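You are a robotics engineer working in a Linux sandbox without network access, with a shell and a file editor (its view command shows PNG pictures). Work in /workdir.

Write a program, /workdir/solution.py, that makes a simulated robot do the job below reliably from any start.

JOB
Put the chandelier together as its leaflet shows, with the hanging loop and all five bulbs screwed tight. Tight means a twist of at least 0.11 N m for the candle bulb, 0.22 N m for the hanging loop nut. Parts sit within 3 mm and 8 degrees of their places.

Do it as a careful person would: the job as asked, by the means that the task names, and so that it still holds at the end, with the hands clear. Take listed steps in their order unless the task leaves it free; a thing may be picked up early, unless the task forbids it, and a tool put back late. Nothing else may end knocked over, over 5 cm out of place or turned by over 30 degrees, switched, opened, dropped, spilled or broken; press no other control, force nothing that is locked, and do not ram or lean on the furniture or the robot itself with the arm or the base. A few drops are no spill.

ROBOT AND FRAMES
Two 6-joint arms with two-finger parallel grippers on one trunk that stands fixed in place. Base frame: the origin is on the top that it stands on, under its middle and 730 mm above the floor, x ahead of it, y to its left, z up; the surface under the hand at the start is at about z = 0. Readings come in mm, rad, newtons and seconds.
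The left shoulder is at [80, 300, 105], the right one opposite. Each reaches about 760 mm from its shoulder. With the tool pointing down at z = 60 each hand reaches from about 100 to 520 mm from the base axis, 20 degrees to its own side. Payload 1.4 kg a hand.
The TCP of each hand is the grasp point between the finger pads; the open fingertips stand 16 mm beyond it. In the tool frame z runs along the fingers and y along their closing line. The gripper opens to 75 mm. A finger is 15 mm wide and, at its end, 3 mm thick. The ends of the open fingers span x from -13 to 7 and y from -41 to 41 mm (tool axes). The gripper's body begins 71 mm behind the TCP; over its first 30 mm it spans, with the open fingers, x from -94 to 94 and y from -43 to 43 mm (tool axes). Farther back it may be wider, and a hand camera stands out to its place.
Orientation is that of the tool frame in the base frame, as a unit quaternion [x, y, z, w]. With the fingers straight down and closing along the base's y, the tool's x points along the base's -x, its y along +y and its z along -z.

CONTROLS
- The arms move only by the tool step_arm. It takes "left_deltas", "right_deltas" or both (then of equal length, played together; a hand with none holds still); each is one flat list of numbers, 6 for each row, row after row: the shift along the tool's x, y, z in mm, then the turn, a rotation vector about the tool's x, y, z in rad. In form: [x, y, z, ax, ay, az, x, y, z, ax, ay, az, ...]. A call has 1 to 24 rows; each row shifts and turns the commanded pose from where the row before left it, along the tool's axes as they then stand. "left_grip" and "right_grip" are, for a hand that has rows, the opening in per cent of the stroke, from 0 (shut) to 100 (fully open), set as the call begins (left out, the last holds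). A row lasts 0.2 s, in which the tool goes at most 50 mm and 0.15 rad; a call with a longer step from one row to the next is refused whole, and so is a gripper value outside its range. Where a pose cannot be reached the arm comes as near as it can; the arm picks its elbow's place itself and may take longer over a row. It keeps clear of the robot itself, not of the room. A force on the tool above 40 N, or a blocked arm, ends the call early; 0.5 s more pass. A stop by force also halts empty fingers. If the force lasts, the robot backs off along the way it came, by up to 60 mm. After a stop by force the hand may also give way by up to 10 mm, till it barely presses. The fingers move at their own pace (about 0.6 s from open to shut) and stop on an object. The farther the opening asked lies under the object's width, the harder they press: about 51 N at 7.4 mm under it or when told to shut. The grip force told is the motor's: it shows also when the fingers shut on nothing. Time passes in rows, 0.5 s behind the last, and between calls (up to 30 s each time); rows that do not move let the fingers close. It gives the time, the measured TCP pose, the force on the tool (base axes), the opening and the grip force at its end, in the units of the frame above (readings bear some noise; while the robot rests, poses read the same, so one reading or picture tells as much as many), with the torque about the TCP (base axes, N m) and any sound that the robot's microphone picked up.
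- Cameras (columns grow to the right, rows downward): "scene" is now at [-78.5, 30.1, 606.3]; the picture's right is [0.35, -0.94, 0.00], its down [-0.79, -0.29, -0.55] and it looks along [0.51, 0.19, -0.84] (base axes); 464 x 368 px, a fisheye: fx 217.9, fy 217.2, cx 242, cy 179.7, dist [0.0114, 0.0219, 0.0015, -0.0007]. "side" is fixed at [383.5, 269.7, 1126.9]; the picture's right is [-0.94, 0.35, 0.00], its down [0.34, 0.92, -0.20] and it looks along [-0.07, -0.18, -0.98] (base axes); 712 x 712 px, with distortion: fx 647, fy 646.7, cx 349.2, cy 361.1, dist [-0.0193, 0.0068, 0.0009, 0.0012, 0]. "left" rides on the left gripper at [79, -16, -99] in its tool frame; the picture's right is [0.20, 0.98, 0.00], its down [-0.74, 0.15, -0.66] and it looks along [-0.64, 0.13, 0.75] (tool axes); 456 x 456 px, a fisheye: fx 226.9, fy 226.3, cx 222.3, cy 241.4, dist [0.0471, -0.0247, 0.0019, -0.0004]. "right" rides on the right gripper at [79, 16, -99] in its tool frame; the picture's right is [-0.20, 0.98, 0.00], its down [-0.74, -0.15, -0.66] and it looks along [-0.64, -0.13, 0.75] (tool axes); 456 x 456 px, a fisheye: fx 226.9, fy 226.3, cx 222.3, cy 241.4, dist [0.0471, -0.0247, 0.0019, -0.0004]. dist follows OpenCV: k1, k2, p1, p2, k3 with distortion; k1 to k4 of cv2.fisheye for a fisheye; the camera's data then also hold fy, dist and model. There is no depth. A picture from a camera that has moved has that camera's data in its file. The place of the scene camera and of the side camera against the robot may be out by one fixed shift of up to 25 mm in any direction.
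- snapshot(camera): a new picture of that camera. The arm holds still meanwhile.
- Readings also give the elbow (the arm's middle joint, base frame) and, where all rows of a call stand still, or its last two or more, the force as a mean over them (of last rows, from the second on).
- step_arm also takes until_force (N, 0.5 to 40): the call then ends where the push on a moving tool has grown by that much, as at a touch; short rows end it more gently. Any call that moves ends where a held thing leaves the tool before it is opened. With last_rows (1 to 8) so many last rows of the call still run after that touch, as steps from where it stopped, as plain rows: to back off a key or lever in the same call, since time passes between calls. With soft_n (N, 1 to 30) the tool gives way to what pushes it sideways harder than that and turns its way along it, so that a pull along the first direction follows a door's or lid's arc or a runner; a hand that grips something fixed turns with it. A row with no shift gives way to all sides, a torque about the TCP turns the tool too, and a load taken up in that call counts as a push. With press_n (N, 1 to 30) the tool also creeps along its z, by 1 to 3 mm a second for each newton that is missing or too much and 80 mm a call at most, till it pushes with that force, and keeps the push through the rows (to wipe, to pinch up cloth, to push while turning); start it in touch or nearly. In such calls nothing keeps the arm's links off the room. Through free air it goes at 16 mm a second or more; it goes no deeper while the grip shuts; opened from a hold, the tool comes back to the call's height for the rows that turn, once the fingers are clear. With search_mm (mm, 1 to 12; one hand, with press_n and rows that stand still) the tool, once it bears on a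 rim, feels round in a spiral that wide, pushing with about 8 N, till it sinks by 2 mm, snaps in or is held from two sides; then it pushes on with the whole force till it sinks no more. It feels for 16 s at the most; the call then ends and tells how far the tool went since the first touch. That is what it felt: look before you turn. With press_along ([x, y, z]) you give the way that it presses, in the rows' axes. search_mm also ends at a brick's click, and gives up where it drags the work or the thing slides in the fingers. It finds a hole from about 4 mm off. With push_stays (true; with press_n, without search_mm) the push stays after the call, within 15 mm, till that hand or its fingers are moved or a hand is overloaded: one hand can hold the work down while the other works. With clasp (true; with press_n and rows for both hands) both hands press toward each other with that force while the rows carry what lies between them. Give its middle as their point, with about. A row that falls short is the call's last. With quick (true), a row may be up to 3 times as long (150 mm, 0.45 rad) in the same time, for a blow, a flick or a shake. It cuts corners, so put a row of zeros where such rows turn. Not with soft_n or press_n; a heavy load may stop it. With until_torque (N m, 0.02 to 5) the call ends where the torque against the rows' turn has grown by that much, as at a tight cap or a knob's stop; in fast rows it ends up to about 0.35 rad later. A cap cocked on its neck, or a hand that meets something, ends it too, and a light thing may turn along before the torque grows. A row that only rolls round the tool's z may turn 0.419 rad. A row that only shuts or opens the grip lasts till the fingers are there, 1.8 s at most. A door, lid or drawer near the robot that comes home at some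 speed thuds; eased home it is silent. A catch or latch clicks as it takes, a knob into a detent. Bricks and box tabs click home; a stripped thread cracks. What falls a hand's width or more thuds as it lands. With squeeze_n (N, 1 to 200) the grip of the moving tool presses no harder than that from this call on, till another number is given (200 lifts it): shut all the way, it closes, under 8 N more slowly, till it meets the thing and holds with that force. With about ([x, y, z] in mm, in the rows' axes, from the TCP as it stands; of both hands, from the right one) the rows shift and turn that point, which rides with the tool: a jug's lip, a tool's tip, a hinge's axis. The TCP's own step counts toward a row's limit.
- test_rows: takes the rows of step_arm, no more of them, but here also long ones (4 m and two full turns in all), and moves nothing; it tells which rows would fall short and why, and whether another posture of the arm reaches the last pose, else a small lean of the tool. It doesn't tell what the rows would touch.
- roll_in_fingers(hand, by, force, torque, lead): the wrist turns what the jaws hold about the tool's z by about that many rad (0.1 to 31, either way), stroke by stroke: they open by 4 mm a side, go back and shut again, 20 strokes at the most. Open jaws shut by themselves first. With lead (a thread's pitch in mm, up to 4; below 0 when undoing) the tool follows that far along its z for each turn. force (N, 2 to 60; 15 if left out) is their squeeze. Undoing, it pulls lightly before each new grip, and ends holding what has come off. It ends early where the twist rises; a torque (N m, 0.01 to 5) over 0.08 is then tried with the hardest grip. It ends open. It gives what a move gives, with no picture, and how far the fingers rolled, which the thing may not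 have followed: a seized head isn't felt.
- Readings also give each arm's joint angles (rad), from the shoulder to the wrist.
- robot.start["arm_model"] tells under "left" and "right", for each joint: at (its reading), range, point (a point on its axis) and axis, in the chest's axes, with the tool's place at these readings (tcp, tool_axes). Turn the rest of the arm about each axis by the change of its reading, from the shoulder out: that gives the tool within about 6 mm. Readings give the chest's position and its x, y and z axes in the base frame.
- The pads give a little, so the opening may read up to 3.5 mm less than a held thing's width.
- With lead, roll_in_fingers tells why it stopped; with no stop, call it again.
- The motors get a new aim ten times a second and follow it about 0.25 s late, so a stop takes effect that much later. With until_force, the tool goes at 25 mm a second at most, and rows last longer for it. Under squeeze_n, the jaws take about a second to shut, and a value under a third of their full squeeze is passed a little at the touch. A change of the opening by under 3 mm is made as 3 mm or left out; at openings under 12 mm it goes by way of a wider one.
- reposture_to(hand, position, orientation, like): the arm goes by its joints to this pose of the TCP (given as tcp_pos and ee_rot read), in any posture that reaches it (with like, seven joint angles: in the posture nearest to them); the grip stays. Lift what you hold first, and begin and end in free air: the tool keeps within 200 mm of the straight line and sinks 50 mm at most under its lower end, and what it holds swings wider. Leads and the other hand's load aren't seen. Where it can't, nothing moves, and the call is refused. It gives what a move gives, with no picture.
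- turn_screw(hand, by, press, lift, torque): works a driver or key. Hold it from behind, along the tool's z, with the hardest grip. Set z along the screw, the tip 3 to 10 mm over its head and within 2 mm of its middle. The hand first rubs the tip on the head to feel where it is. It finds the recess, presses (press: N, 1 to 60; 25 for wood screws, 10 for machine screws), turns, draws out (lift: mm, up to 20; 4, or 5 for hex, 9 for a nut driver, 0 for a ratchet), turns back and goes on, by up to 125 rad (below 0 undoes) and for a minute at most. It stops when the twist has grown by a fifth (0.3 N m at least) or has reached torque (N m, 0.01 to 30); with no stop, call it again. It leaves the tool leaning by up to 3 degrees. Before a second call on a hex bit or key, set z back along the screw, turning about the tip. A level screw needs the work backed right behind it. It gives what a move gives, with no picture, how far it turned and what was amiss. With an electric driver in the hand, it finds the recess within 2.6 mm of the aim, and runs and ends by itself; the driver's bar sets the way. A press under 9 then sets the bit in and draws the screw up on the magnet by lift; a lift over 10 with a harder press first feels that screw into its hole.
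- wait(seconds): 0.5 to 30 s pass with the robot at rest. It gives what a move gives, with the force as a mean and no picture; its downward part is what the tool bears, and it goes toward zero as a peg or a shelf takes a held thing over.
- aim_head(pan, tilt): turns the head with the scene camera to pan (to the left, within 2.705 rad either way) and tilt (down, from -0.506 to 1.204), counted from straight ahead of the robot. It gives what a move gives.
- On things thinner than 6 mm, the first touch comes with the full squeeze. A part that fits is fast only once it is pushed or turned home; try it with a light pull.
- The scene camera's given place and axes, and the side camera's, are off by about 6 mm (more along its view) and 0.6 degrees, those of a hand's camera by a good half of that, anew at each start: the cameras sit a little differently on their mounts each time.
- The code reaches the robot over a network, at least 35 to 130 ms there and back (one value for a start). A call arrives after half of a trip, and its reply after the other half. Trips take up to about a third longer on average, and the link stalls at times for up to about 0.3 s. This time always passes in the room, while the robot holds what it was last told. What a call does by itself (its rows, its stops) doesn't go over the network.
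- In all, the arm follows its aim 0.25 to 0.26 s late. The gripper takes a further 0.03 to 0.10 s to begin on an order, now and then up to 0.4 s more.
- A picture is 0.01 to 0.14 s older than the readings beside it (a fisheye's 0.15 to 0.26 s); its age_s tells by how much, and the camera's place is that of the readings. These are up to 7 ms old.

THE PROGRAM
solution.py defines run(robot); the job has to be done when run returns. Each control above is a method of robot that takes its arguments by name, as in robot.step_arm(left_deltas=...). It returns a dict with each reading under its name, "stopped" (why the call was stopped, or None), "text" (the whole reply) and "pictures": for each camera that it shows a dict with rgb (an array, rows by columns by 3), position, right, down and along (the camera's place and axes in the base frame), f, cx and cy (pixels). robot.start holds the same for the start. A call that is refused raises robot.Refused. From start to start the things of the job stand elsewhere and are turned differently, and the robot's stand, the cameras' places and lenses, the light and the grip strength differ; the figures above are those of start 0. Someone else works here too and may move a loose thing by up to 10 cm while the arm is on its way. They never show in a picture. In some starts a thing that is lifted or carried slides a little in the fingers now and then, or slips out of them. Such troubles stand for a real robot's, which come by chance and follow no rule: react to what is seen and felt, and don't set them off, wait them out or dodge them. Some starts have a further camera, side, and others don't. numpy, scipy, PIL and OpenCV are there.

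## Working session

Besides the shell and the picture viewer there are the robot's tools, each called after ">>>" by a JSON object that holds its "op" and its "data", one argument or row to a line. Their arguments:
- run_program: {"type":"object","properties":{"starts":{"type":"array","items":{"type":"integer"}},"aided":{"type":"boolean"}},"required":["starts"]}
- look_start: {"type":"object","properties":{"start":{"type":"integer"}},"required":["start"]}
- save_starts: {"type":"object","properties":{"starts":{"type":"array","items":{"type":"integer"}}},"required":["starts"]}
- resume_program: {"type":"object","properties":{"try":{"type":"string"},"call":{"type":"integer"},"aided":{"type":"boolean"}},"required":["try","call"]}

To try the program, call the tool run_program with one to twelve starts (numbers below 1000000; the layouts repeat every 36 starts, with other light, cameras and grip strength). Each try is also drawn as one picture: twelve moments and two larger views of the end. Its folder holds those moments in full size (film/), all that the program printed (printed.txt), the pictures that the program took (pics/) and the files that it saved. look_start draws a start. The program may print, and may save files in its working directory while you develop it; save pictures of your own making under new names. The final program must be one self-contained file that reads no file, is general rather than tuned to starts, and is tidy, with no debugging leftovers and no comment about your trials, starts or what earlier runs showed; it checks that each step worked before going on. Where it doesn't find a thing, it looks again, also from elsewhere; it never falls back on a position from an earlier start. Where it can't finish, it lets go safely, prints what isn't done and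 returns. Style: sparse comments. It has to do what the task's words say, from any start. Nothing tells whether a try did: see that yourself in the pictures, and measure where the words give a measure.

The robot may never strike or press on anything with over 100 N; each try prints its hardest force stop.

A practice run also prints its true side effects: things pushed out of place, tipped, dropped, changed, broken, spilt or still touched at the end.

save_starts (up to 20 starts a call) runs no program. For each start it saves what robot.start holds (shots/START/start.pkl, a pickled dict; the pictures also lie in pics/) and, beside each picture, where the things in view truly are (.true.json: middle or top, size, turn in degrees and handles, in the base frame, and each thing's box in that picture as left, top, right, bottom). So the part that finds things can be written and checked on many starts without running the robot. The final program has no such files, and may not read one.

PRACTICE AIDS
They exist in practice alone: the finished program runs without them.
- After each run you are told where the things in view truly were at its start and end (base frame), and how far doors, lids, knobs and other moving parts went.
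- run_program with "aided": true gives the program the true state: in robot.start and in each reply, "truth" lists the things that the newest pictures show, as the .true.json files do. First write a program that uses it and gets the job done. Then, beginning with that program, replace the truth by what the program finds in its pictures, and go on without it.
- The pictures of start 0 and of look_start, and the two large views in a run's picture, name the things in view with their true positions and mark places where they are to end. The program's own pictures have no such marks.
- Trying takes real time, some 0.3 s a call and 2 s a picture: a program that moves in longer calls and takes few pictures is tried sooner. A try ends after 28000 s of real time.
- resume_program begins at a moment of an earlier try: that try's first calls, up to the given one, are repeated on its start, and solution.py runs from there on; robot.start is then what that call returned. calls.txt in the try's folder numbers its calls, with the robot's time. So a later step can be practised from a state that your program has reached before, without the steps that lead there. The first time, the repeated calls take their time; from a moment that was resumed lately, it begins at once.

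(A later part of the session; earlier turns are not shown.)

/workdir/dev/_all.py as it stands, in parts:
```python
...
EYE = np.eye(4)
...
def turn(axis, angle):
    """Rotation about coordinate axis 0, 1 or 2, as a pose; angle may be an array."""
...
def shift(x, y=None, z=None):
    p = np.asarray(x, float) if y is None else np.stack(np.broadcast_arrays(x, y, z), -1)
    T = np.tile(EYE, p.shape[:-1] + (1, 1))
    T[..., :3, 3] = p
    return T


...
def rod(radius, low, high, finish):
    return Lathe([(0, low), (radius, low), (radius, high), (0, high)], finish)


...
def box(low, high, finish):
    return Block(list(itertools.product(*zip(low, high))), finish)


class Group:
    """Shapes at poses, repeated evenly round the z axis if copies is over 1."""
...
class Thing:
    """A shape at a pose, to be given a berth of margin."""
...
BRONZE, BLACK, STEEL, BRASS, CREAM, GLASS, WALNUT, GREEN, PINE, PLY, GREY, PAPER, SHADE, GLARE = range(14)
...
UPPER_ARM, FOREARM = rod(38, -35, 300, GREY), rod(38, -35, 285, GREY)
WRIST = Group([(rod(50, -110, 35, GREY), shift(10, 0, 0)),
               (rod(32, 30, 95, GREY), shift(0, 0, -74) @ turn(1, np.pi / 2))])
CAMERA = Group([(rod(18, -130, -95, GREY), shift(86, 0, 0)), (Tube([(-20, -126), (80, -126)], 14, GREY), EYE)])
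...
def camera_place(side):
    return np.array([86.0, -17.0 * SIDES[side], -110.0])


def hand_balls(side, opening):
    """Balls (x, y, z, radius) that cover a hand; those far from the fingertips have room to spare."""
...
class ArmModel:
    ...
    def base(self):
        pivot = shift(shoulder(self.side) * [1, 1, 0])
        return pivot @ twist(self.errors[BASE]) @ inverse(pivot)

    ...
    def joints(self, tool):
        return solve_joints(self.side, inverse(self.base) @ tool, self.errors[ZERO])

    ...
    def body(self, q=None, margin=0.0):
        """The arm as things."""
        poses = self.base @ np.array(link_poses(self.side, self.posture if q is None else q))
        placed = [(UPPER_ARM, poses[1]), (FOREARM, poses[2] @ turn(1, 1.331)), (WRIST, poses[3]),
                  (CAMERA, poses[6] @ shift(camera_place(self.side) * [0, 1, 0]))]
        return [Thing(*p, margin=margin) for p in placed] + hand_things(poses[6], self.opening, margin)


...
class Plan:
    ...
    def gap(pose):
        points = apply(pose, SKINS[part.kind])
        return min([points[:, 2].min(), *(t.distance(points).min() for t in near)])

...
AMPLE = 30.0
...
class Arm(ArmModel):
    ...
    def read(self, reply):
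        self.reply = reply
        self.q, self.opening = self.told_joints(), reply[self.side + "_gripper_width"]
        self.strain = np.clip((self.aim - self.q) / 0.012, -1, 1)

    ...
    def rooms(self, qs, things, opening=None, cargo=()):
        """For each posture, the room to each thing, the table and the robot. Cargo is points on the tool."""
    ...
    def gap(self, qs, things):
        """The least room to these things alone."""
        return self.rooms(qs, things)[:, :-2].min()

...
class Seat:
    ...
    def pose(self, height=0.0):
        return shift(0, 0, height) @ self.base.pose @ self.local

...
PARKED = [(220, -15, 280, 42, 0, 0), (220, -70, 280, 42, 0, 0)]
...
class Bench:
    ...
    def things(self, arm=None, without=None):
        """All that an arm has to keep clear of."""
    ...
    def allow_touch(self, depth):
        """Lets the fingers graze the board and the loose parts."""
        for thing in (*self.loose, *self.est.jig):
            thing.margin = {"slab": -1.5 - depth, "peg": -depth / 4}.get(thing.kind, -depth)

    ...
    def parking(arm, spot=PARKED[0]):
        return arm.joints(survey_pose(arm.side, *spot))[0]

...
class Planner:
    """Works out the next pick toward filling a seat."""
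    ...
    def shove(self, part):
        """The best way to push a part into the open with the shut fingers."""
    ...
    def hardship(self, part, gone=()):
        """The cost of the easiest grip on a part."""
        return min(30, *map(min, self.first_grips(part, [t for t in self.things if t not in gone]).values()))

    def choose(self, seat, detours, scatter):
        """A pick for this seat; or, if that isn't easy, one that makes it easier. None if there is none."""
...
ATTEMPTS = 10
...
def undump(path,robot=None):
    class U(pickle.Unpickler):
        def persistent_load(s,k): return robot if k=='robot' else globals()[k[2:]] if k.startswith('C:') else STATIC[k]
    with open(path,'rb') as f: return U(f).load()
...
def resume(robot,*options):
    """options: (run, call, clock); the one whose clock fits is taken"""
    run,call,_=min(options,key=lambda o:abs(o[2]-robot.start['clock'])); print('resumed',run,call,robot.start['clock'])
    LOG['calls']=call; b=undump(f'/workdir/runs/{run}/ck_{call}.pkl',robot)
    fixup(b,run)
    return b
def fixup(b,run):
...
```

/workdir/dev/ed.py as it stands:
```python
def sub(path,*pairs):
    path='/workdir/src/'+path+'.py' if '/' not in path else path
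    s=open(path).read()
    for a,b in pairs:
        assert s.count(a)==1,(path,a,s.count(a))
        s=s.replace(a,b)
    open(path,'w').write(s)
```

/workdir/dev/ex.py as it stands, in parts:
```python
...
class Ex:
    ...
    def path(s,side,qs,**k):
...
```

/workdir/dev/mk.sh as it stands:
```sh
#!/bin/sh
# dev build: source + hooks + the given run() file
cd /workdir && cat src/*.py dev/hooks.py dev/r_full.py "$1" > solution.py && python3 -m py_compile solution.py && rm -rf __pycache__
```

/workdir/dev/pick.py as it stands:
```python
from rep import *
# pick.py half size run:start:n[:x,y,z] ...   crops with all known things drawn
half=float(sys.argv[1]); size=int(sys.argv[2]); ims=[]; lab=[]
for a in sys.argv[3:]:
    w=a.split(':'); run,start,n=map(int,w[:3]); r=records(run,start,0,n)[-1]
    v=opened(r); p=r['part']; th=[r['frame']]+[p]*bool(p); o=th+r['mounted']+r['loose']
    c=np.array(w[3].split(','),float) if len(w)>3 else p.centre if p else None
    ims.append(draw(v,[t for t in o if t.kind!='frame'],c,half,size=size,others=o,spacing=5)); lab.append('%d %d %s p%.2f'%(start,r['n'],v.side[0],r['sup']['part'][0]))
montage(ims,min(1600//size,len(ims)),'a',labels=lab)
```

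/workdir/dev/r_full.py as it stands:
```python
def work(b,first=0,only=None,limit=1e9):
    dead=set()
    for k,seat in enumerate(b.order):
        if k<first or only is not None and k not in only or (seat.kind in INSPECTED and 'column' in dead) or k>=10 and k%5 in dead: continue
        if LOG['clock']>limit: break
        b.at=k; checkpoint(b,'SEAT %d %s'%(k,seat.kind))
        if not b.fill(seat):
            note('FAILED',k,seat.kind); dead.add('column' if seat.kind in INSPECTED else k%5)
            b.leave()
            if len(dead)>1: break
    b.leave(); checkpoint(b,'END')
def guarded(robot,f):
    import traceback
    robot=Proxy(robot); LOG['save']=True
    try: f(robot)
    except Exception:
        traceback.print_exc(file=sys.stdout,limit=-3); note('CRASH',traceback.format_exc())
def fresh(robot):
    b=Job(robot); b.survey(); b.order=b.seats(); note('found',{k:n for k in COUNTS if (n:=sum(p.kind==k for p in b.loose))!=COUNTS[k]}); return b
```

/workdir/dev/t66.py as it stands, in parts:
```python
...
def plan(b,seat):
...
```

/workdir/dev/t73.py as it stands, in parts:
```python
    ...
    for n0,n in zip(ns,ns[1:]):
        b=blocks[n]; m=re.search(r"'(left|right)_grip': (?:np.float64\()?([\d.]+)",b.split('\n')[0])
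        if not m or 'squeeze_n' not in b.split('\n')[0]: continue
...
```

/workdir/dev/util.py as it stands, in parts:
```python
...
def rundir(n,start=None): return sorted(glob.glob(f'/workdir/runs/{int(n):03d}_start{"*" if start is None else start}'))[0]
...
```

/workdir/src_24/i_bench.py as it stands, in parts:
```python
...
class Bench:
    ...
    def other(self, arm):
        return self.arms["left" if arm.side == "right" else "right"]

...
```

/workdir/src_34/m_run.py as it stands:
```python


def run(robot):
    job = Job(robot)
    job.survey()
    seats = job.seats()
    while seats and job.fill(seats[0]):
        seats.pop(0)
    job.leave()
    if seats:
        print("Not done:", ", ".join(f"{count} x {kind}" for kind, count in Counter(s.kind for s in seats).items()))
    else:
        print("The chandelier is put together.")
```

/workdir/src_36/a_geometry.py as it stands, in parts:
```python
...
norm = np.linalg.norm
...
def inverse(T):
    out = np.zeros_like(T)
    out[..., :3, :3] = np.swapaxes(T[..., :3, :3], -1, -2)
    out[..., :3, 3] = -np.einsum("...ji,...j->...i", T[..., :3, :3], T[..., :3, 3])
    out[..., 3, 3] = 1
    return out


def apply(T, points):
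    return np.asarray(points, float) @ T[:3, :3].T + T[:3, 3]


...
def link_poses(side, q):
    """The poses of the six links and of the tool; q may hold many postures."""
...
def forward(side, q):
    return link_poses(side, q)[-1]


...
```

```bash
cd /workdir && sh dev/lg 36 85 215 400 150 | grep -v "guess\|ends\|take " | sed 's/np.float64//g;s/\([0-9]\.[0-9][0-9]\)[0-9]*/\1/g' | head -40; sh dev/lg 36 83 1085 1106 150; python3 dev/pick.py 45 320 36:85:224 36:85:228 36:85:289 36:85:293 36:85:295 
```

```text
[217 318s] seated [ 0.26 -0.28 -0.02 0.01 0. -0. ] [True, True]
[217 318s] checkpoint SEAT 4 loop cpu 59
[222 329s] inspect loop 0.49 [ 0.08 0.61 1.52 0. -0.04 0.01] 107.77
[222 329s] PICK loop right 5.35 relay 0 [ 137.82 -434.57 10.77] -127.50
[228 345s] grasp error [ 0.54 -1.09 0.49 -0.01 -0. -0. ]
[229 346s] width 25.40 25.80
[230 349s] STOPPED step_arm stopped in row 7 (right hand): the held thing left the tool; the commanded pose is now the measured one
[230 349s] TROUBLE stopped in row 7 (right hand): the held thing left the tool; the commanded pose is now the measured one
[243 374s] find on 0.02 [ 0.02 8.11 7.2 0.04 -0.09 0.8 ]
[286 455s] inspect loop 0.52 [-0.02 0.09 1.43 3.02 -0.84 0.12] 92.72
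[286 455s] PICK loop right 7.54 relay 0 [ 149.5 -439.66 12.68] -97.50
[292 471s] grasp error [ 0.23 0.09 0.38 -0. -0. -0. ]
[293 473s] width 24.60 25.80
[295 475s] in hand [-0.12 -0.17 1.3 -0.01 0.01 0.01]
[295 475s] TROUBLE it is held the wrong way
[295 475s] put on 2.99 release 0.00
[298 482s] enter [ 2.12 4.2 -15.71] [-1.02 -1.97] [383.56 -91.55 0.02]
[302 487s] put down [ 0.87 1.91 -4.46 2.43 -1.5 -0.76]
[316 514s] find on 0.01 [-0.35 9.05 1.41 0.04 -0.05 2.22]
[359 598s] inspect loop 0.48 [ 0.44 0.82 -0.85 -0. -0.01 -0.01] 103.45
[359 598s] PICK loop right 7.67 relay 0 [240.15 -98.38 22.88] -112.50
[365 617s] grasp error [0.88 0.4 1.59 0. 0.01 0. ]
[367 618s] grasp error [ 1.02 -0.36 1.24 0.01 0.02 -0.01]
[368 620s] width 25.40 25.80
[370 622s] in hand [-1.1 0.22 0.93 0. 0.02 -0.01]
[370 622s] put on 0.11 release 0.00
[373 630s] enter [ 0.36 -3.03 -17.71] [-22.12 11.7 ] [383.39 -91.58 0.02]
[377 635s] put down [-2.86 0.83 1.2 1.48 2.63 0.84]
[381 640s] inspect loop 0.46 [-0.02 -0.14 -0.71 0. 0. -0.01] 105.88
[381 640s] PICK loop right 3.32 direct 0 [ 257.55 -439.39 22.88] 67.50
[388 657s] grasp error [ 1.53 -0.81 0.93 -0.01 0. 0.01]
[390 658s] grasp error [-0.41 0.69 0.32 -0.01 0.01 0.02]
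[391 660s] width 25.40 25.80
[393 662s] in hand [ 0.5 -0.15 -0.53 -0.02 0.02 -0.01]
[393 662s] put on 0.14 release 6
[396 673s] watch 170.00
[398 673s] refind [(0.62), (0.60)] 0.29 0.30 [-0. 0.07 0.01 0. -0. 0. ]
[398 673s] enter [ 0.82 0.45 -16.35] [ 16.93 -14.69] [383.45 -91.55 0.02]
[1085 1689s] grasp error [-0.47 -0.23 -0.25 -0. -0. 0. ]
[1086 1691s] width 33.20 35.00
[1088 1693s] in hand [-1.06 0.2 0.49 0.01 0. 0.01]
[1088 1693s] put on 0.21 release 0.00
[1090 1698s] enter [ 2.22 -1.29 -19.48] [8.86 0.85] [318.72 6.41 0.67]
[1092 1700s] enter [ 0.39 -0.43 -7.87] [-4.34 -5.38] [318.81 6.36 0.67]
[1094 1701s] enter [-0.87 -0.15 -3.52] [-5.15 10.87] [318.75 6.31 0.67]
[1096 1703s] enter [-0.09 0.56 7.02] [ 3.55 -0.54] [318.75 6.59 0.67]
[1098 1705s] lower 0.00 [-0.55 -0.09 -0.99 0.01 1.25 -0. ] [True] [318.8 6.07 0.67]
[1101 1708s] put down [ 0.12 0.23 2.28 0. -0. 1.41]
[1101 1708s] PICK bulb left 0.68 direct 0 [ 414.35 -257.62 62.08] 52.50
[1104 1720s] ends 0.37 0.34 [ 414.67 -257.37 59.8 ]
[1104 1720s] take 14 [-0.36 0.94 -2.27 0.02 0.02 0. ]
[1104 1720s] TROUBLE no room to grip
```

View /workdir/view/a.png

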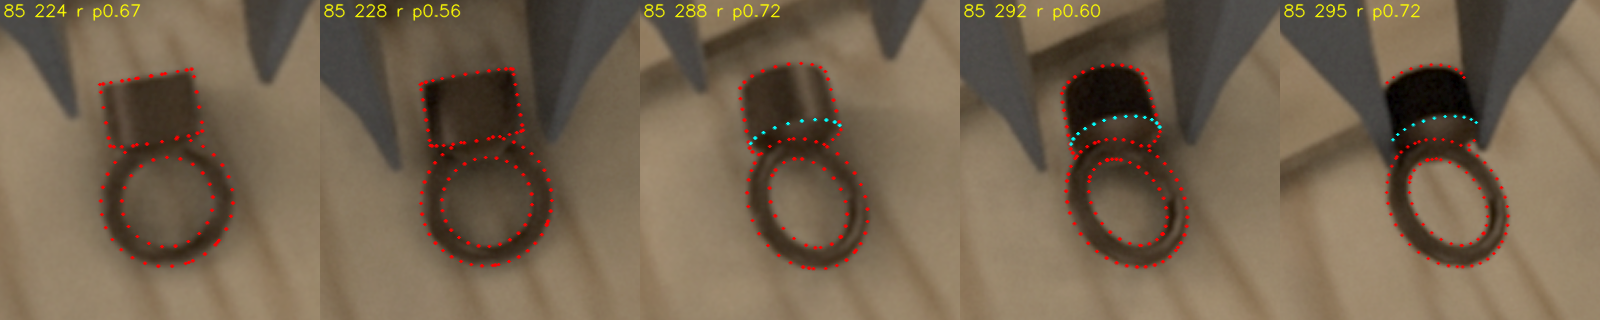

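```bash
cd /workdir && cat > dev/t97.py <<'E'
from rep import *
b=fixup(undump(rundir(36,83)+'/ck_743.pkl'),'036'); L,R=b.arms['left'],b.arms['right']
for q in ([1.25,0.91,-0.67,-0.67,0.61,1.75],[1.29,1.00,-0.70,-0.75,0.59,1.70]):
    for sp in PARKED:
        g=b.parking(L,sp); print(g,R.rooms(np.array(q),L.body(g),41)[0])
    T=R.base@forward('right',np.array(q)); B=hand_balls('right',41); P=apply(T,B[:,:3]); 
    F=(L.base@np.array(link_poses('left',g)))[1]; X=apply(inverse(F),P); k=np.argsort(norm(X,axis=1)-B[:,3])[:6]; print(np.c_[X[k],B[k,3]])
E
cd dev; python3 t97.py; grep -l "meet the other arm" ../runs/*/texts.txt; grep -n "def link_poses" -B12 -A14 ../src/a_geometry.py
```

```text
[ 0.25 -0.48  0.09 -0.33  0.01  0.  ] [30.   30.   30.   30.   30.   23.09 27.81 34.71 30.  ]
[ 1.16 -0.5   0.09 -0.32  0.05  0.03] [30.   30.   30.   30.   30.   30.   30.   34.71 30.  ]
[[   7.37  -95.14   52.8    13.  ]
 [   8.25 -110.53    5.39    8.5 ]
 [  10.1  -110.83   22.68   11.  ]
 [  10.89 -108.93   41.78   13.  ]
 [  21.33 -102.49   63.17   18.  ]
 [   6.49 -110.04  -10.48    6.2 ]]
[ 0.25 -0.48  0.09 -0.33  0.01  0.  ] [ 7.83 30.   30.   30.   30.   30.   30.    0.09 10.64]
[ 1.16 -0.5   0.09 -0.32  0.05  0.03] [22.01 30.   30.   30.   30.   30.   30.    0.09 10.64]
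[[  2.05 -72.98  16.8   13.  ]
 [ 16.05 -80.35  27.08  18.  ]
 [ -6.42 -85.18  26.28  18.  ]
 [  5.41 -86.83   5.8   13.  ]
 [  4.46 -88.8  -13.29  11.  ]
 [-28.89 -90.    25.49  18.  ]]
../runs/016_start0/texts.txt
../runs/016_start1/texts.txt
../runs/024_start43/texts.txt
../runs/030_start58/texts.txt
../runs/036_start83/texts.txt
105-LOW = np.array([-2.5, -1.5, -1.5, -3.05, -1.5, -2.02])
106-HIGH = np.array([2.5, 2.0, 1.4, -0.07, 1.5, 2.02])
107-LINKS = [(0, 0, 0), (20, 0, 0), (0, 0, 264), (245, 0, 60), (0, 0, -74), (0, 0, 0)]
108-AXES = [2, 1, 1, 1, 0, 2]
109-FLIP = turn(1, np.pi)
110-FLANGE = shift(-44, 0, -166.25) @ FLIP
111-
112-
113-def shoulder(side):
114-    return np.array([60.0, 300.0 * SIDES[side], 105.0])
115-
116-
117:def link_poses(side, q):
118-    """The poses of the six links and of the tool; q may hold many postures."""
119-    q = np.asarray(q, float)
120-    T, out = shift(shoulder(side)), []
121-    for i in range(6):
122-        T = T @ shift(LINKS[i]) @ turn(AXES[i], q[..., i])
123-        out.append(T)
124-    return out + [T @ FLANGE]
125-
126-
127-def forward(side, q):
128-    return link_poses(side, q)[-1]
129-
130-
131-def jacobian(side, q):
```

```bash
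cd /workdir && python3 - <<'E'
import sys; sys.path.insert(0,'dev')
from ed import sub
sub('c_parts',('''UPPER_ARM, FOREARM = rod(38, -35, 300, GREY), rod(38, -35, 285, GREY)''','''SHOULDER, UPPER_ARM, FOREARM = rod(34, -62, 62, GREY), rod(38, -35, 300, GREY), rod(38, -35, 285, GREY)'''))
sub('e_model',('''        placed = [(UPPER_ARM, poses[1]), (FOREARM, poses[2] @ turn(1, 1.331)), (WRIST, poses[3]),
                  (CAMERA, poses[6] @ shift(camera_place(self.side) * [0, 1, 0]))]
        return [Thing(*p, margin=margin) for p in placed]''','''        links = [(SHOULDER, poses[1] @ turn(0, np.pi / 2)), (UPPER_ARM, poses[1]), (FOREARM, poses[2] @ turn(1, 1.331)),
                 (WRIST, poses[3]), (CAMERA, poses[6] @ shift(camera_place(self.side) * [0, 1, 0]))]
        return [Thing(*link, margin=margin) for link in links]'''))
sub('i_bench',('''        other, goal = arm.other, self.parking(arm)
        if other.gap(np.append(other.posture, coming), arm.body(goal)) < AMPLE:
            goal = self.parking(arm, PARKED[1])
''','''        postures = np.append(arm.other.posture, coming)
        goal = max((self.parking(arm, spot) for spot in PARKED), key=lambda q: arm.other.gap(postures, arm.body(q)))
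'''))
E
cd dev; python3 t97.py | grep -v "^ \[\|^\[\["; grep -n "def rod" -A4 ../src/*.py
```

```text
[ 0.25 -0.48  0.09 -0.33  0.01  0.  ] [26.22 30.   30.   30.   30.   30.   23.09 27.81 34.71 30.  ]
[ 1.16 -0.5   0.09 -0.32  0.05  0.03] [26.34 30.   30.   30.   30.   30.   30.   30.   34.71 30.  ]
[ 0.25 -0.48  0.09 -0.33  0.01  0.  ] [-7.74  7.83 30.   30.   30.   30.   30.   30.    0.09 10.64]
[ 1.16 -0.5   0.09 -0.32  0.05  0.03] [-2.   22.01 30.   30.   30.   30.   30.   30.    0.09 10.64]
../src/b_shapes.py:92:def rod(radius, low, high, finish):
../src/b_shapes.py-93-    return Lathe([(0, low), (radius, low), (radius, high), (0, high)], finish)
../src/b_shapes.py-94-
../src/b_shapes.py-95-
../src/b_shapes.py-96-class Tube:
```

```bash
cd /workdir && python3 - <<'E'
import sys; sys.path.insert(0,'dev')
from ed import sub
sub('c_parts',('''STAND = Group([(box((-34, -101, 0), (40, 101, 18), GREY), EYE), (rod(42, 0, 140, GREY), EYE)])''','''STAND = Group([(box((-34, -101, 0), (40, 101, 18), GREY), EYE), (rod(42, 0, 140, GREY), EYE),
               (rod(64, 80, 130, GREY), EYE)])'''))
E
cat dev/t66.py dev/t91.py dev/t90.py
```

```text
from rep import *
def theta(hold): return np.degrees(np.arctan2(-hold[2,0],-hold[2,2]))
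def plan(b,seat):
    line=''; t=time.time()
    for detours in (True,True,True,False):
        for touch in (0,3,6):
            b.allow_touch(touch); p=Planner(b).choose(seat,detours,0)
            if p: break
            line+=' touch'
        b.allow_touch(0)
        if not p: line+=' FAIL'; break
        if not p.seat:
            T=p.pose@p.hold; line+=' %s push %s %.1f at %s lean %.0f'%(p.arm.side[0],p.push.round(),p.cost,apply(T,(0,0,16)).round(),np.degrees(np.arccos(-T[2,2]))); p.part.pose=shift(.85*p.push)@p.part.pose; continue
        line+=' %s%s %.1f t%.0f'%(p.arm.side[0],'' if p.seat is seat else '>'+p.part.kind+('H' if p.seat.depth else 'U' if p.seat.local[2,2]>.9 else 'L'),p.cost,theta(p.hold))
        if p.seat is seat: break
        p.part.pose=p.seat.pose()
    return seat.kind[:2]+line+' (%.0fs)'%(time.time()-t),p
if __name__=='__main__':
    for a in sys.argv[1:]:
        r,s,n=a.split(':'); b=fixup(undump(rundir(int(r),int(s))+'/ck_%s.pkl'%n),'%03d'%int(r)); seat=b.order[b.at]
        print([(p.centre,p.axis,Planner(b).hardship(p)) for p in b.loose if p.kind==seat.kind]); print(plan(b,seat)[0])
import os; os.environ['OPENBLAS_NUM_THREADS']='1'
from t66 import *
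# plan every seat of these runs offline from the checkpoints, with the poses that were found at the pick
for a in sys.argv[1:]:
    run=int(a)
    for d in sorted(glob.glob(f'/workdir/runs/{run:03d}_*')):
        s=int(d.split('start')[-1]); line=[]; L=open(d+'/log.txt').read().splitlines()
        for i,l in enumerate(L):
            if 'SEAT' in l and ('loop' in l or 'bulb' in l or 'foot' in l):
                n=int(l[1:].split()[0]); b=fixup(undump(d+'/ck_%d.pkl'%n),'%03d'%run); seat=b.order[b.at]
                old=next((x.split() for x in L[i:] if 'PICK' in x),['']*9)
                line.append(plan(b,seat)[0].split(' (')[0]+' {%s}'%old[5])
        print(s,' | '.join(line),flush=True)
import os; os.environ['OPENBLAS_NUM_THREADS']='1'
from t66 import *
for m in (0,):
    b=undump(rundir(34,70)+'/ck_260.pkl') if os.path.exists(rundir(34,70)+'/ck_260.pkl') else undump(sorted(glob.glob(rundir(34,70)+'/ck_2[56]?.pkl'))[0]); seat=b.order[4]
    for g in GUARDS: g.margin=m
    p=[p for p in b.loose if p.kind=='loop'][0]; r=records(34,70,267,272)[0]; p.pose=r['part'].pose
    print(m,p.centre,p.axis,p.pose[:3,0],Planner(b).hardship(p),plan(b,seat)[0],flush=True)
```

```bash
cd /workdir && cat > dev/t98.py <<'E'
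import os; os.environ['OPENBLAS_NUM_THREADS']='1'
from t66 import *
import re
# replan all picks near a stand
for a in sys.argv[1:]:
    run=int(a)
    for d in sorted(glob.glob(f'/workdir/runs/{run:03d}_*')):
        s=int(d.split('start')[-1]); L=open(d+'/log.txt').read().splitlines()
        for i,l in enumerate(L):
            if 'SEAT' in l:
                old=next((x for x in L[i:] if 'PICK' in x),None)
                if not old: continue
                c=np.array(re.findall(r'\[(.*?)\]',old)[1].split(),float)
                if np.hypot(c[0]-60,abs(c[1])-300)>135: continue
                n=int(l[1:].split()[0]); b=fixup(undump(d+'/ck_%d.pkl'%n),'%03d'%run); seat=b.order[b.at]
                print(s,n,c.round(),plan(b,seat)[0],'{%s}'%' '.join(old.split()[4:7]),flush=True)
E
cd dev; (timeout 570 python3 t98.py 36 35 28 > /tmp/a.txt 2>&1 & timeout 570 python3 t98.py 34 30 > /tmp/b.txt 2>&1; wait); cat /tmp/a.txt /tmp/b.txt
```

```text
82 341 [ 174. -282.   16.] ba l 3.7 t45 (1s) {right 4.62 relay}
83 743 [149. 306.  12.] sl touch l 6.4 t68 (20s) {right 10.47 relay}
83 1278 [ 167. -333.   15.] bu r 2.5 t60 (1s) {right 2.52 direct}
84 858 [149. 348.  12.] sl l 5.6 t75 (15s) {left 5.63 direct}
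74 54 [ 150. -230.    7.] fo l 7.3 t45 (1s) {left 7.36 direct}
75 225 [ 189. -334.   14.] lo r>loopL 8.6 t-112 r 1.9 t68 (4s) {right 7.19 relay}
75 1082 [ 142. -254.   16.] bu l 2.3 t53 (1s) {left 2.29 direct}
77 848 [172. 250.  29.] sl r 0.7 t53 (2s) {right 0.67 direct}
51 217 [ 179. -250.   15.] ne l 2.2 t45 (0s) {left 2.73 direct}
51 839 [177. 362.  12.] sl l 1.8 t68 (1s) {left 1.85 direct}
53 879 [ 143. -252.   17.] bu r 5.0 t60 (1s) {right 5.00 direct}
54 875 [153. 390.  13.] sl l 1.5 t75 (1s) {left 1.51 direct}
55 1694 [ 128. -266.   17.] bu r 4.8 t83 (8s) {right 4.64 direct}
68 54 [ 168. -298.    8.] fo r>footU 10.5 t-7 r 3.5 t53 (2s) {right 10.27 relay}
68 830 [134. 287.  11.] sl l 3.3 t83 (1s) {left 2.98 direct}
70 261 [ 175. -243.   13.] lo r 8.3 t90 (4s) {right 30.33 push}
72 916 [189. 338.  41.] sl l 0.5 t15 (2s) {left 0.49 direct}
72 1517 [ 160. -233.   18.] bu l>bulbL 4.0 t-120 l 0.3 t60 (13s) {left 4.04 relay}
73 766 [155. 368.  41.] sl l 1.4 t-37 (1s) {left 1.41 direct}
57 224 [ 152. -205.   10.] lo l>loopL 9.6 t-75 l 2.4 t68 (4s) {left 8.78 relay}
58 54 [ 168. -327.    8.] fo r>footU 12.0 t-15 r 3.6 t53 (2s) {right 9.80 relay}
58 1029 [132. 414.  12.] sl l 1.5 t83 (1s) {left 1.53 direct}
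59 885 [152. 342.  13.] sl l 5.0 t83 (15s) {left 4.98 direct}
60 794 [152. 207.  12.] sl l 2.0 t-75 (1s) {left 1.78 direct}
60 828 [150. 337.  12.] sl l 4.9 t75 (26s) {left 4.86 direct}
61 787 [151. 217.  12.] sl l 0.9 t83 (2s) {left 0.90 direct}
61 1151 [ 172. -270.   29.] bu r 1.3 t60 (1s) {right 1.32 direct}
62 264 [ 146. -393.    7.] ne r 7.0 t-30 (1s) {right 6.63 direct}
62 870 [147. 220.  12.] sl l 0.9 t83 (1s) {left 0.83 direct}
66 1349 [ 147. -236.   17.] bu r 3.4 t90 (1s) {right 3.37 direct}
67 1520 [ 134. -275.   17.] bu r 4.5 t75 (1s) {right 2.14 direct}
```

```bash
cd /workdir && cat > dev/t99.py <<'E'
import os; os.environ['OPENBLAS_NUM_THREADS']='1'
from t66 import *
b=fixup(undump(rundir(36,83)+'/ck_743.pkl'),'036'); seat=b.order[b.at]; part=[p for p in b.loose if p.kind=='sleeve'][0]
print(part.axis,Planner(b).hardship(part))
b.allow_touch(3); p=Planner(b).choose(seat,True,0); b.allow_touch(0)
T=p.pose@p.hold; a=p.arm; th=b.things(); q,room=a.joints(T); R=a.rooms(q,th,p.opening)[0]
print(a.side,q,room,T[:3,3],T[:3,2],T[:3,0],p.opening,[(th[i].kind if i<len(th) else i-len(th),round(R[i],1)) for i in np.flatnonzero(R<12)])
p=Planner(b).shove(part); print(p and (p.cost,p.arm.side,p.push,(p.pose@p.hold)[:3,2]))
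E
cd dev; python3 t99.py; cat r_f.py; grep -h "PICK sleeve.*\[ *14[0-9].* 30[0-9]" ../runs/*_start{11,47}/log.txt
```

```text
[ 0.99 -0.15  0.  ] 30
left [-0.4   0.19  0.75 -0.38  0.36  0.45] 0.31738025267568337 [170.54 295.57  23.56] [-0.31  0.51 -0.8 ] [-0.94 -0.05  0.33] 33.0 [(None, np.float64(9.8)), ('sleeve', np.float64(4.0)), ('cup', np.float64(8.1)), ('slab', np.float64(-0.8)), (np.int64(0), np.float64(2.1)), (np.int64(1), np.float64(2.3))]
None
def run(robot):
    global ATTEMPTS; ATTEMPTS=5
    def go(r):
        b=resume(r,('030_start57',791,1219.3)); work(b,only=[b.at,b.at+1])
    guarded(robot,go)grep: ../runs/*_start11/log.txt: No such file or directory
```

```bash
cd /workdir && cat > dev/r_f.py <<'E'
def run(robot):
    global ATTEMPTS; ATTEMPTS=5
    def go(r):
        b=resume(r,('036_start83',743,1040)); work(b,only=[b.at])
    guarded(robot,go)
E
sh dev/mk.sh dev/r_f.py; sed -n 741,745p runs/036_start83/calls.txt | cut -c1-100
```

```text
741 1040.3 s step_arm
742 1040.5 s snapshot
743 1040.7 s snapshot
744 1062.3 s step_arm
745 1066.6 s step_arm
```

>>> {"op": "resume_program", "data": {
  "try": "036_start83",
  "call": 743
}}

```text
start 83: the program ran to its end; ended at 1121 s after 52 calls; force stops 0; side effects: none; picture: runs/037_start83/film.png
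truly, at the start (base frame, mm): chandelier frame middle [317.0, -10.0, 115.0], turned 165.0 degrees; brass drip cup middle [485.0, 365.0, 27.0], turned -90.0 degrees; candle sleeve middle [426.0, 213.0, 40.0], turned 26.0 degrees; brass drip cup middle [485.0, 280.0, 27.0], turned -90.0 degrees; candle sleeve middle [279.0, 192.0, 40.0], turned 21.0 degrees; brass drip cup middle [485.0, 195.0, 27.0], turned -90.0 degrees; candle sleeve middle [155.0, 303.0, 12.0], turned -100.0 degrees; brass drip cup middle [400.0, 365.0, 27.0], turned -90.0 degrees; candle sleeve middle [159.0, 172.0, 12.0], turned 85.0 degrees; brass drip cup middle [400.0, 280.0, 27.0], turned -90.0 degrees; candle sleeve middle [198.0, 253.0, 40.0], turned 150.0 degrees; brass column foot middle [331.0, -335.0, 20.0], turned -151.0 degrees; wooden column vase middle [238.0, -418.0, 37.0], turned 14.0 degrees; green column ball middle [464.0, -461.0, 18.0], turned 7.0 degrees; brass column neck middle [428.0, -233.0, 20.0], turned -99.0 degrees; candle bulb middle [203.0, -198.0, 29.0], turned -180.0 degrees
truly, at the end (base frame, mm): chandelier frame middle [316.0, -9.0, 115.0], turned 164.0 degrees; brass drip cup middle [420.0, -66.0, 99.0], turned -163.0 degrees; candle sleeve middle [420.0, -66.0, 123.0], turned -21.0 degrees; brass drip cup middle [285.0, -115.0, 99.0], turned -133.0 degrees; candle sleeve middle [416.0, 77.0, 123.0], turned -9.0 degrees; brass drip cup middle [197.0, -1.0, 99.0], turned -145.0 degrees; candle sleeve middle [197.0, -1.0, 123.0], turned 98.0 degrees; brass drip cup middle [416.0, 77.0, 99.0], turned -144.0 degrees; candle sleeve middle [279.0, 117.0, 123.0], turned 102.0 degrees; brass drip cup middle [278.0, 118.0, 99.0], turned 41.0 degrees; candle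 sleeve middle [284.0, -114.0, 123.0], turned 51.0 degrees; brass column foot middle [320.0, 3.0, 95.0], turned -91.0 degrees; wooden column vase middle [319.0, 3.0, 128.0], turned 27.0 degrees; green column ball middle [319.0, 3.0, 170.0], turned 159.0 degrees; brass column neck middle [319.0, 3.0, 194.0], turned -98.0 degrees; candle bulb middle [203.0, -198.0, 29.0], turned -180.0 degrees
resumed 036_start83 743 1040.7
```

```bash
cd /workdir && sh dev/lg 37 83 743 800 140 | grep -v refind | head -20; head -8 runs/037_start83/moves.txt | cut -d'|' -f1,2,7; ls runs | tail -3; diff -r src src_36 | grep -c '^[<>]'
```

```text
[743 0s] checkpoint SEAT 14 sleeve cpu 1
[743 0s] PICK sleeve left 6.39 direct 3 [148.67 305.58 12.03] 67.50
[746 1070s] take 14 [0.45 0.34 0.49 0. 0.01 0. ]
[748 1072s] take 0 [-0.02 -0. -0.31 -0. -0.01 -0. ]
[750 1073s] grasp error [ 2.85 -1.65 -4.15 -0.01 -0.03 0. ]
[752 1074s] grasp error [ 2.92 -1.73 -3.95 -0.01 -0.03 -0. ]
[754 1076s] grasp error [ 3.29 -1.44 -3.99 -0.02 -0.03 -0.01]
[756 1077s] grasp error [ 3.24 -1.45 -3.99 -0.02 -0.03 -0.01]
[758 1080s] width 24.00 25
[760 1082s] in hand [ 3.77 -0.3 -0.81 -0.03 0.01 0.04]
[760 1082s] put on 0.15 release 0.00
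[763 1093s] watch 170.00
[765 1093s] enter [ 0.69 -0.15 -19.53] [-23.17 -18.78] [318.36 7.83 0.68]
[768 1097s] enter [ 0.89 -1.41 -7.17] [-6.69 3.97] [318.32 7.92 0.67]
[771 1098s] enter [-0.53 -0.19 -4.44] [ 0.45 11.91] [318.31 7.93 0.67]
[774 1100s] enter [ 0.7 1.25 -4.67] [7.38 7.37] [318.31 7.94 0.67]
[777 1101s] enter [-1.21 -0.66 -0.14] [2.74 0.4 ] [318.3 7.95 0.67]
[780 1103s] enter [ 0.56 -0.07 -3.06] [12.24 2.08] [318.32 7.97 0.67]
[783 1105s] enter [0.03 0.54 3.89] [0.77 4.29] [318.24 8.02 0.68]
[786 1108s] lower 12.30 [ 0.12 0.47 2.43 -1.63 3.82 0. ] [True, True] [318.35 8.16 0.67]
 744 r v40 F| q -0.26 -0.49  0.10 -0.33 -0.01 -0.00 | mm [ 1.5 -0.4 -1.3] [3.0, 0.3, 4.2]
 745 l v42 F| q -0.46  0.19  0.59 -0.20  0.32  0.51 | mm [ 3.  -2.3 -0.6] [0.1, -0.1, -3.3]
 747 l v15 F| q -0.42  0.19  0.70 -0.32  0.34  0.47 | mm [-3.8  2.4  2.8] [-1.7, -2.1, 3.3]
 749 l v15 c| q -0.40  0.19  0.75 -0.38  0.36  0.45 | mm [-2.5  1.3  4.1] [0.2, -3.2, 5.4]
 751 l v12 c| q -0.40  0.20  0.74 -0.37  0.36  0.45 | mm [-3.3  1.6  4. ] [-1.2, -2.9, 8.7]
 753 l v12 c| q -0.40  0.20  0.74 -0.37  0.36  0.46 | mm [-3.7  1.4  4.2] [-1.3, -2.1, 9.3]
 755 l v12 c| q -0.40  0.20  0.74 -0.38  0.36  0.46 | mm [-3.4  1.8  4.2] [0.4, -2.6, 8.6]
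 757 l v12 c| q -0.40  0.20  0.74 -0.37  0.36  0.46 | mm [-3.3  1.8  4.1] [0.4, -3.2, 9.5]
036_start84
036_start85
037_start83
29
```

```bash
cd /workdir && python3 dev/final.py solution.py && wc solution.py && python3 -c "import ast;ast.parse(open('solution.py').read());print('ok')" && grep -n "open(\|pickle\|np.load\|imread\|truth" solution.py | head
```

```text
unused ['__call__']
slices {'layer'}
undefined {'refusal', 'trouble'}
2579 lines; long: []
  2578  15321 124011 solution.py
ok
```

```bash
cd /workdir && cat dev/final.py && cat src/m_run.py
```

```text
# builds the final file: sources without note()/record() and what only they need
import ast,glob,re,sys
s=''.join(open(f).read().strip('\n')+'\n\n\n' for f in sorted(glob.glob('/workdir/src/*.py'))).rstrip('\n')+'\n'
L=s.split('\n'); drop=set()
for n in ast.walk(ast.parse(s)):
    if isinstance(n,ast.Expr) and isinstance(n.value,ast.Call) and getattr(n.value.func,'id','') in('note','record'):
        drop|=set(range(n.lineno-1,n.end_lineno))
s='\n'.join(l for k,l in enumerate(L) if k not in drop)
for a,b in [
 ('''            est.doubt(self.frame, 1.0)
            seen = [self.look(eye) for eye in eyes]
        return eyes''','''            est.doubt(self.frame, 1.0)
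            for eye in eyes:
                self.look(eye)
        return eyes'''),
 ('start, before, axis = arm.tool, self.frame.pose, seat.pose()','start, axis = arm.tool, seat.pose()'),
 ('        seen = self.look(arm)\n        return arm.reply','        self.look(arm)\n        return arm.reply')]:
    assert s.count(a)==1,a
    s=s.replace(a,b)
open(sys.argv[1],'w').write(s)
tree=ast.parse(s)
loads=[n.id for n in ast.walk(tree) if isinstance(n,ast.Name) and isinstance(n.ctx,ast.Load)]+[n.attr for n in ast.walk(tree) if isinstance(n,ast.Attribute) and isinstance(n.ctx,ast.Load)]
defs={n.name for n in ast.walk(tree) if isinstance(n,(ast.FunctionDef,ast.ClassDef))}|{n.attr for n in ast.walk(tree) if isinstance(n,ast.Attribute) and isinstance(n.ctx,ast.Store)}
defs|={x.id for n in tree.body if isinstance(n,ast.Assign) for t in n.targets for x in ast.walk(t) if isinstance(x,ast.Name)}
defs|={a.asname or a.name for n in tree.body if isinstance(n,(ast.Import,ast.ImportFrom)) for a in n.names}
print('unused',sorted(d for d in defs if d not in loads))
for f in ast.walk(tree):
    if isinstance(f,ast.FunctionDef):
        ld={n.id for n in ast.walk(f) if isinstance(n,ast.Name) and isinstance(n.ctx,ast.Load)}
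        st={n.id for n in ast.walk(f) if isinstance(n,ast.Name) and isinstance(n.ctx,ast.Store)}|{a.arg for a in f.args.args}
        if st-ld-{'_'}: print(f.name,st-ld-{'_'})
import builtins
allst={n.id for n in ast.walk(tree) if isinstance(n,ast.Name) and isinstance(n.ctx,ast.Store)}|{n.arg for n in ast.walk(tree) if isinstance(n,ast.arg)}|defs|set(dir(builtins))
print('undefined',{n.id for n in ast.walk(tree) if isinstance(n,ast.Name)}-allst)
print(len(s.split('\n')),'lines; long:',[(k+1,len(l)) for k,l in enumerate(s.split('\n')) if len(l)>120])


def run(robot):
    job = Job(robot)
    left = Counter(COUNTS)
    try:
        job.survey()
        left -= Counter(seat.kind for seat in itertools.takewhile(job.fill, job.seats()))
    except Stuck as trouble:
        print(trouble)
    job.leave()
    if left:
        print("Not done:", ", ".join(f"{count} x {kind}" for kind, count in left.items()))
    else:
        print("The chandelier is put together.")
```

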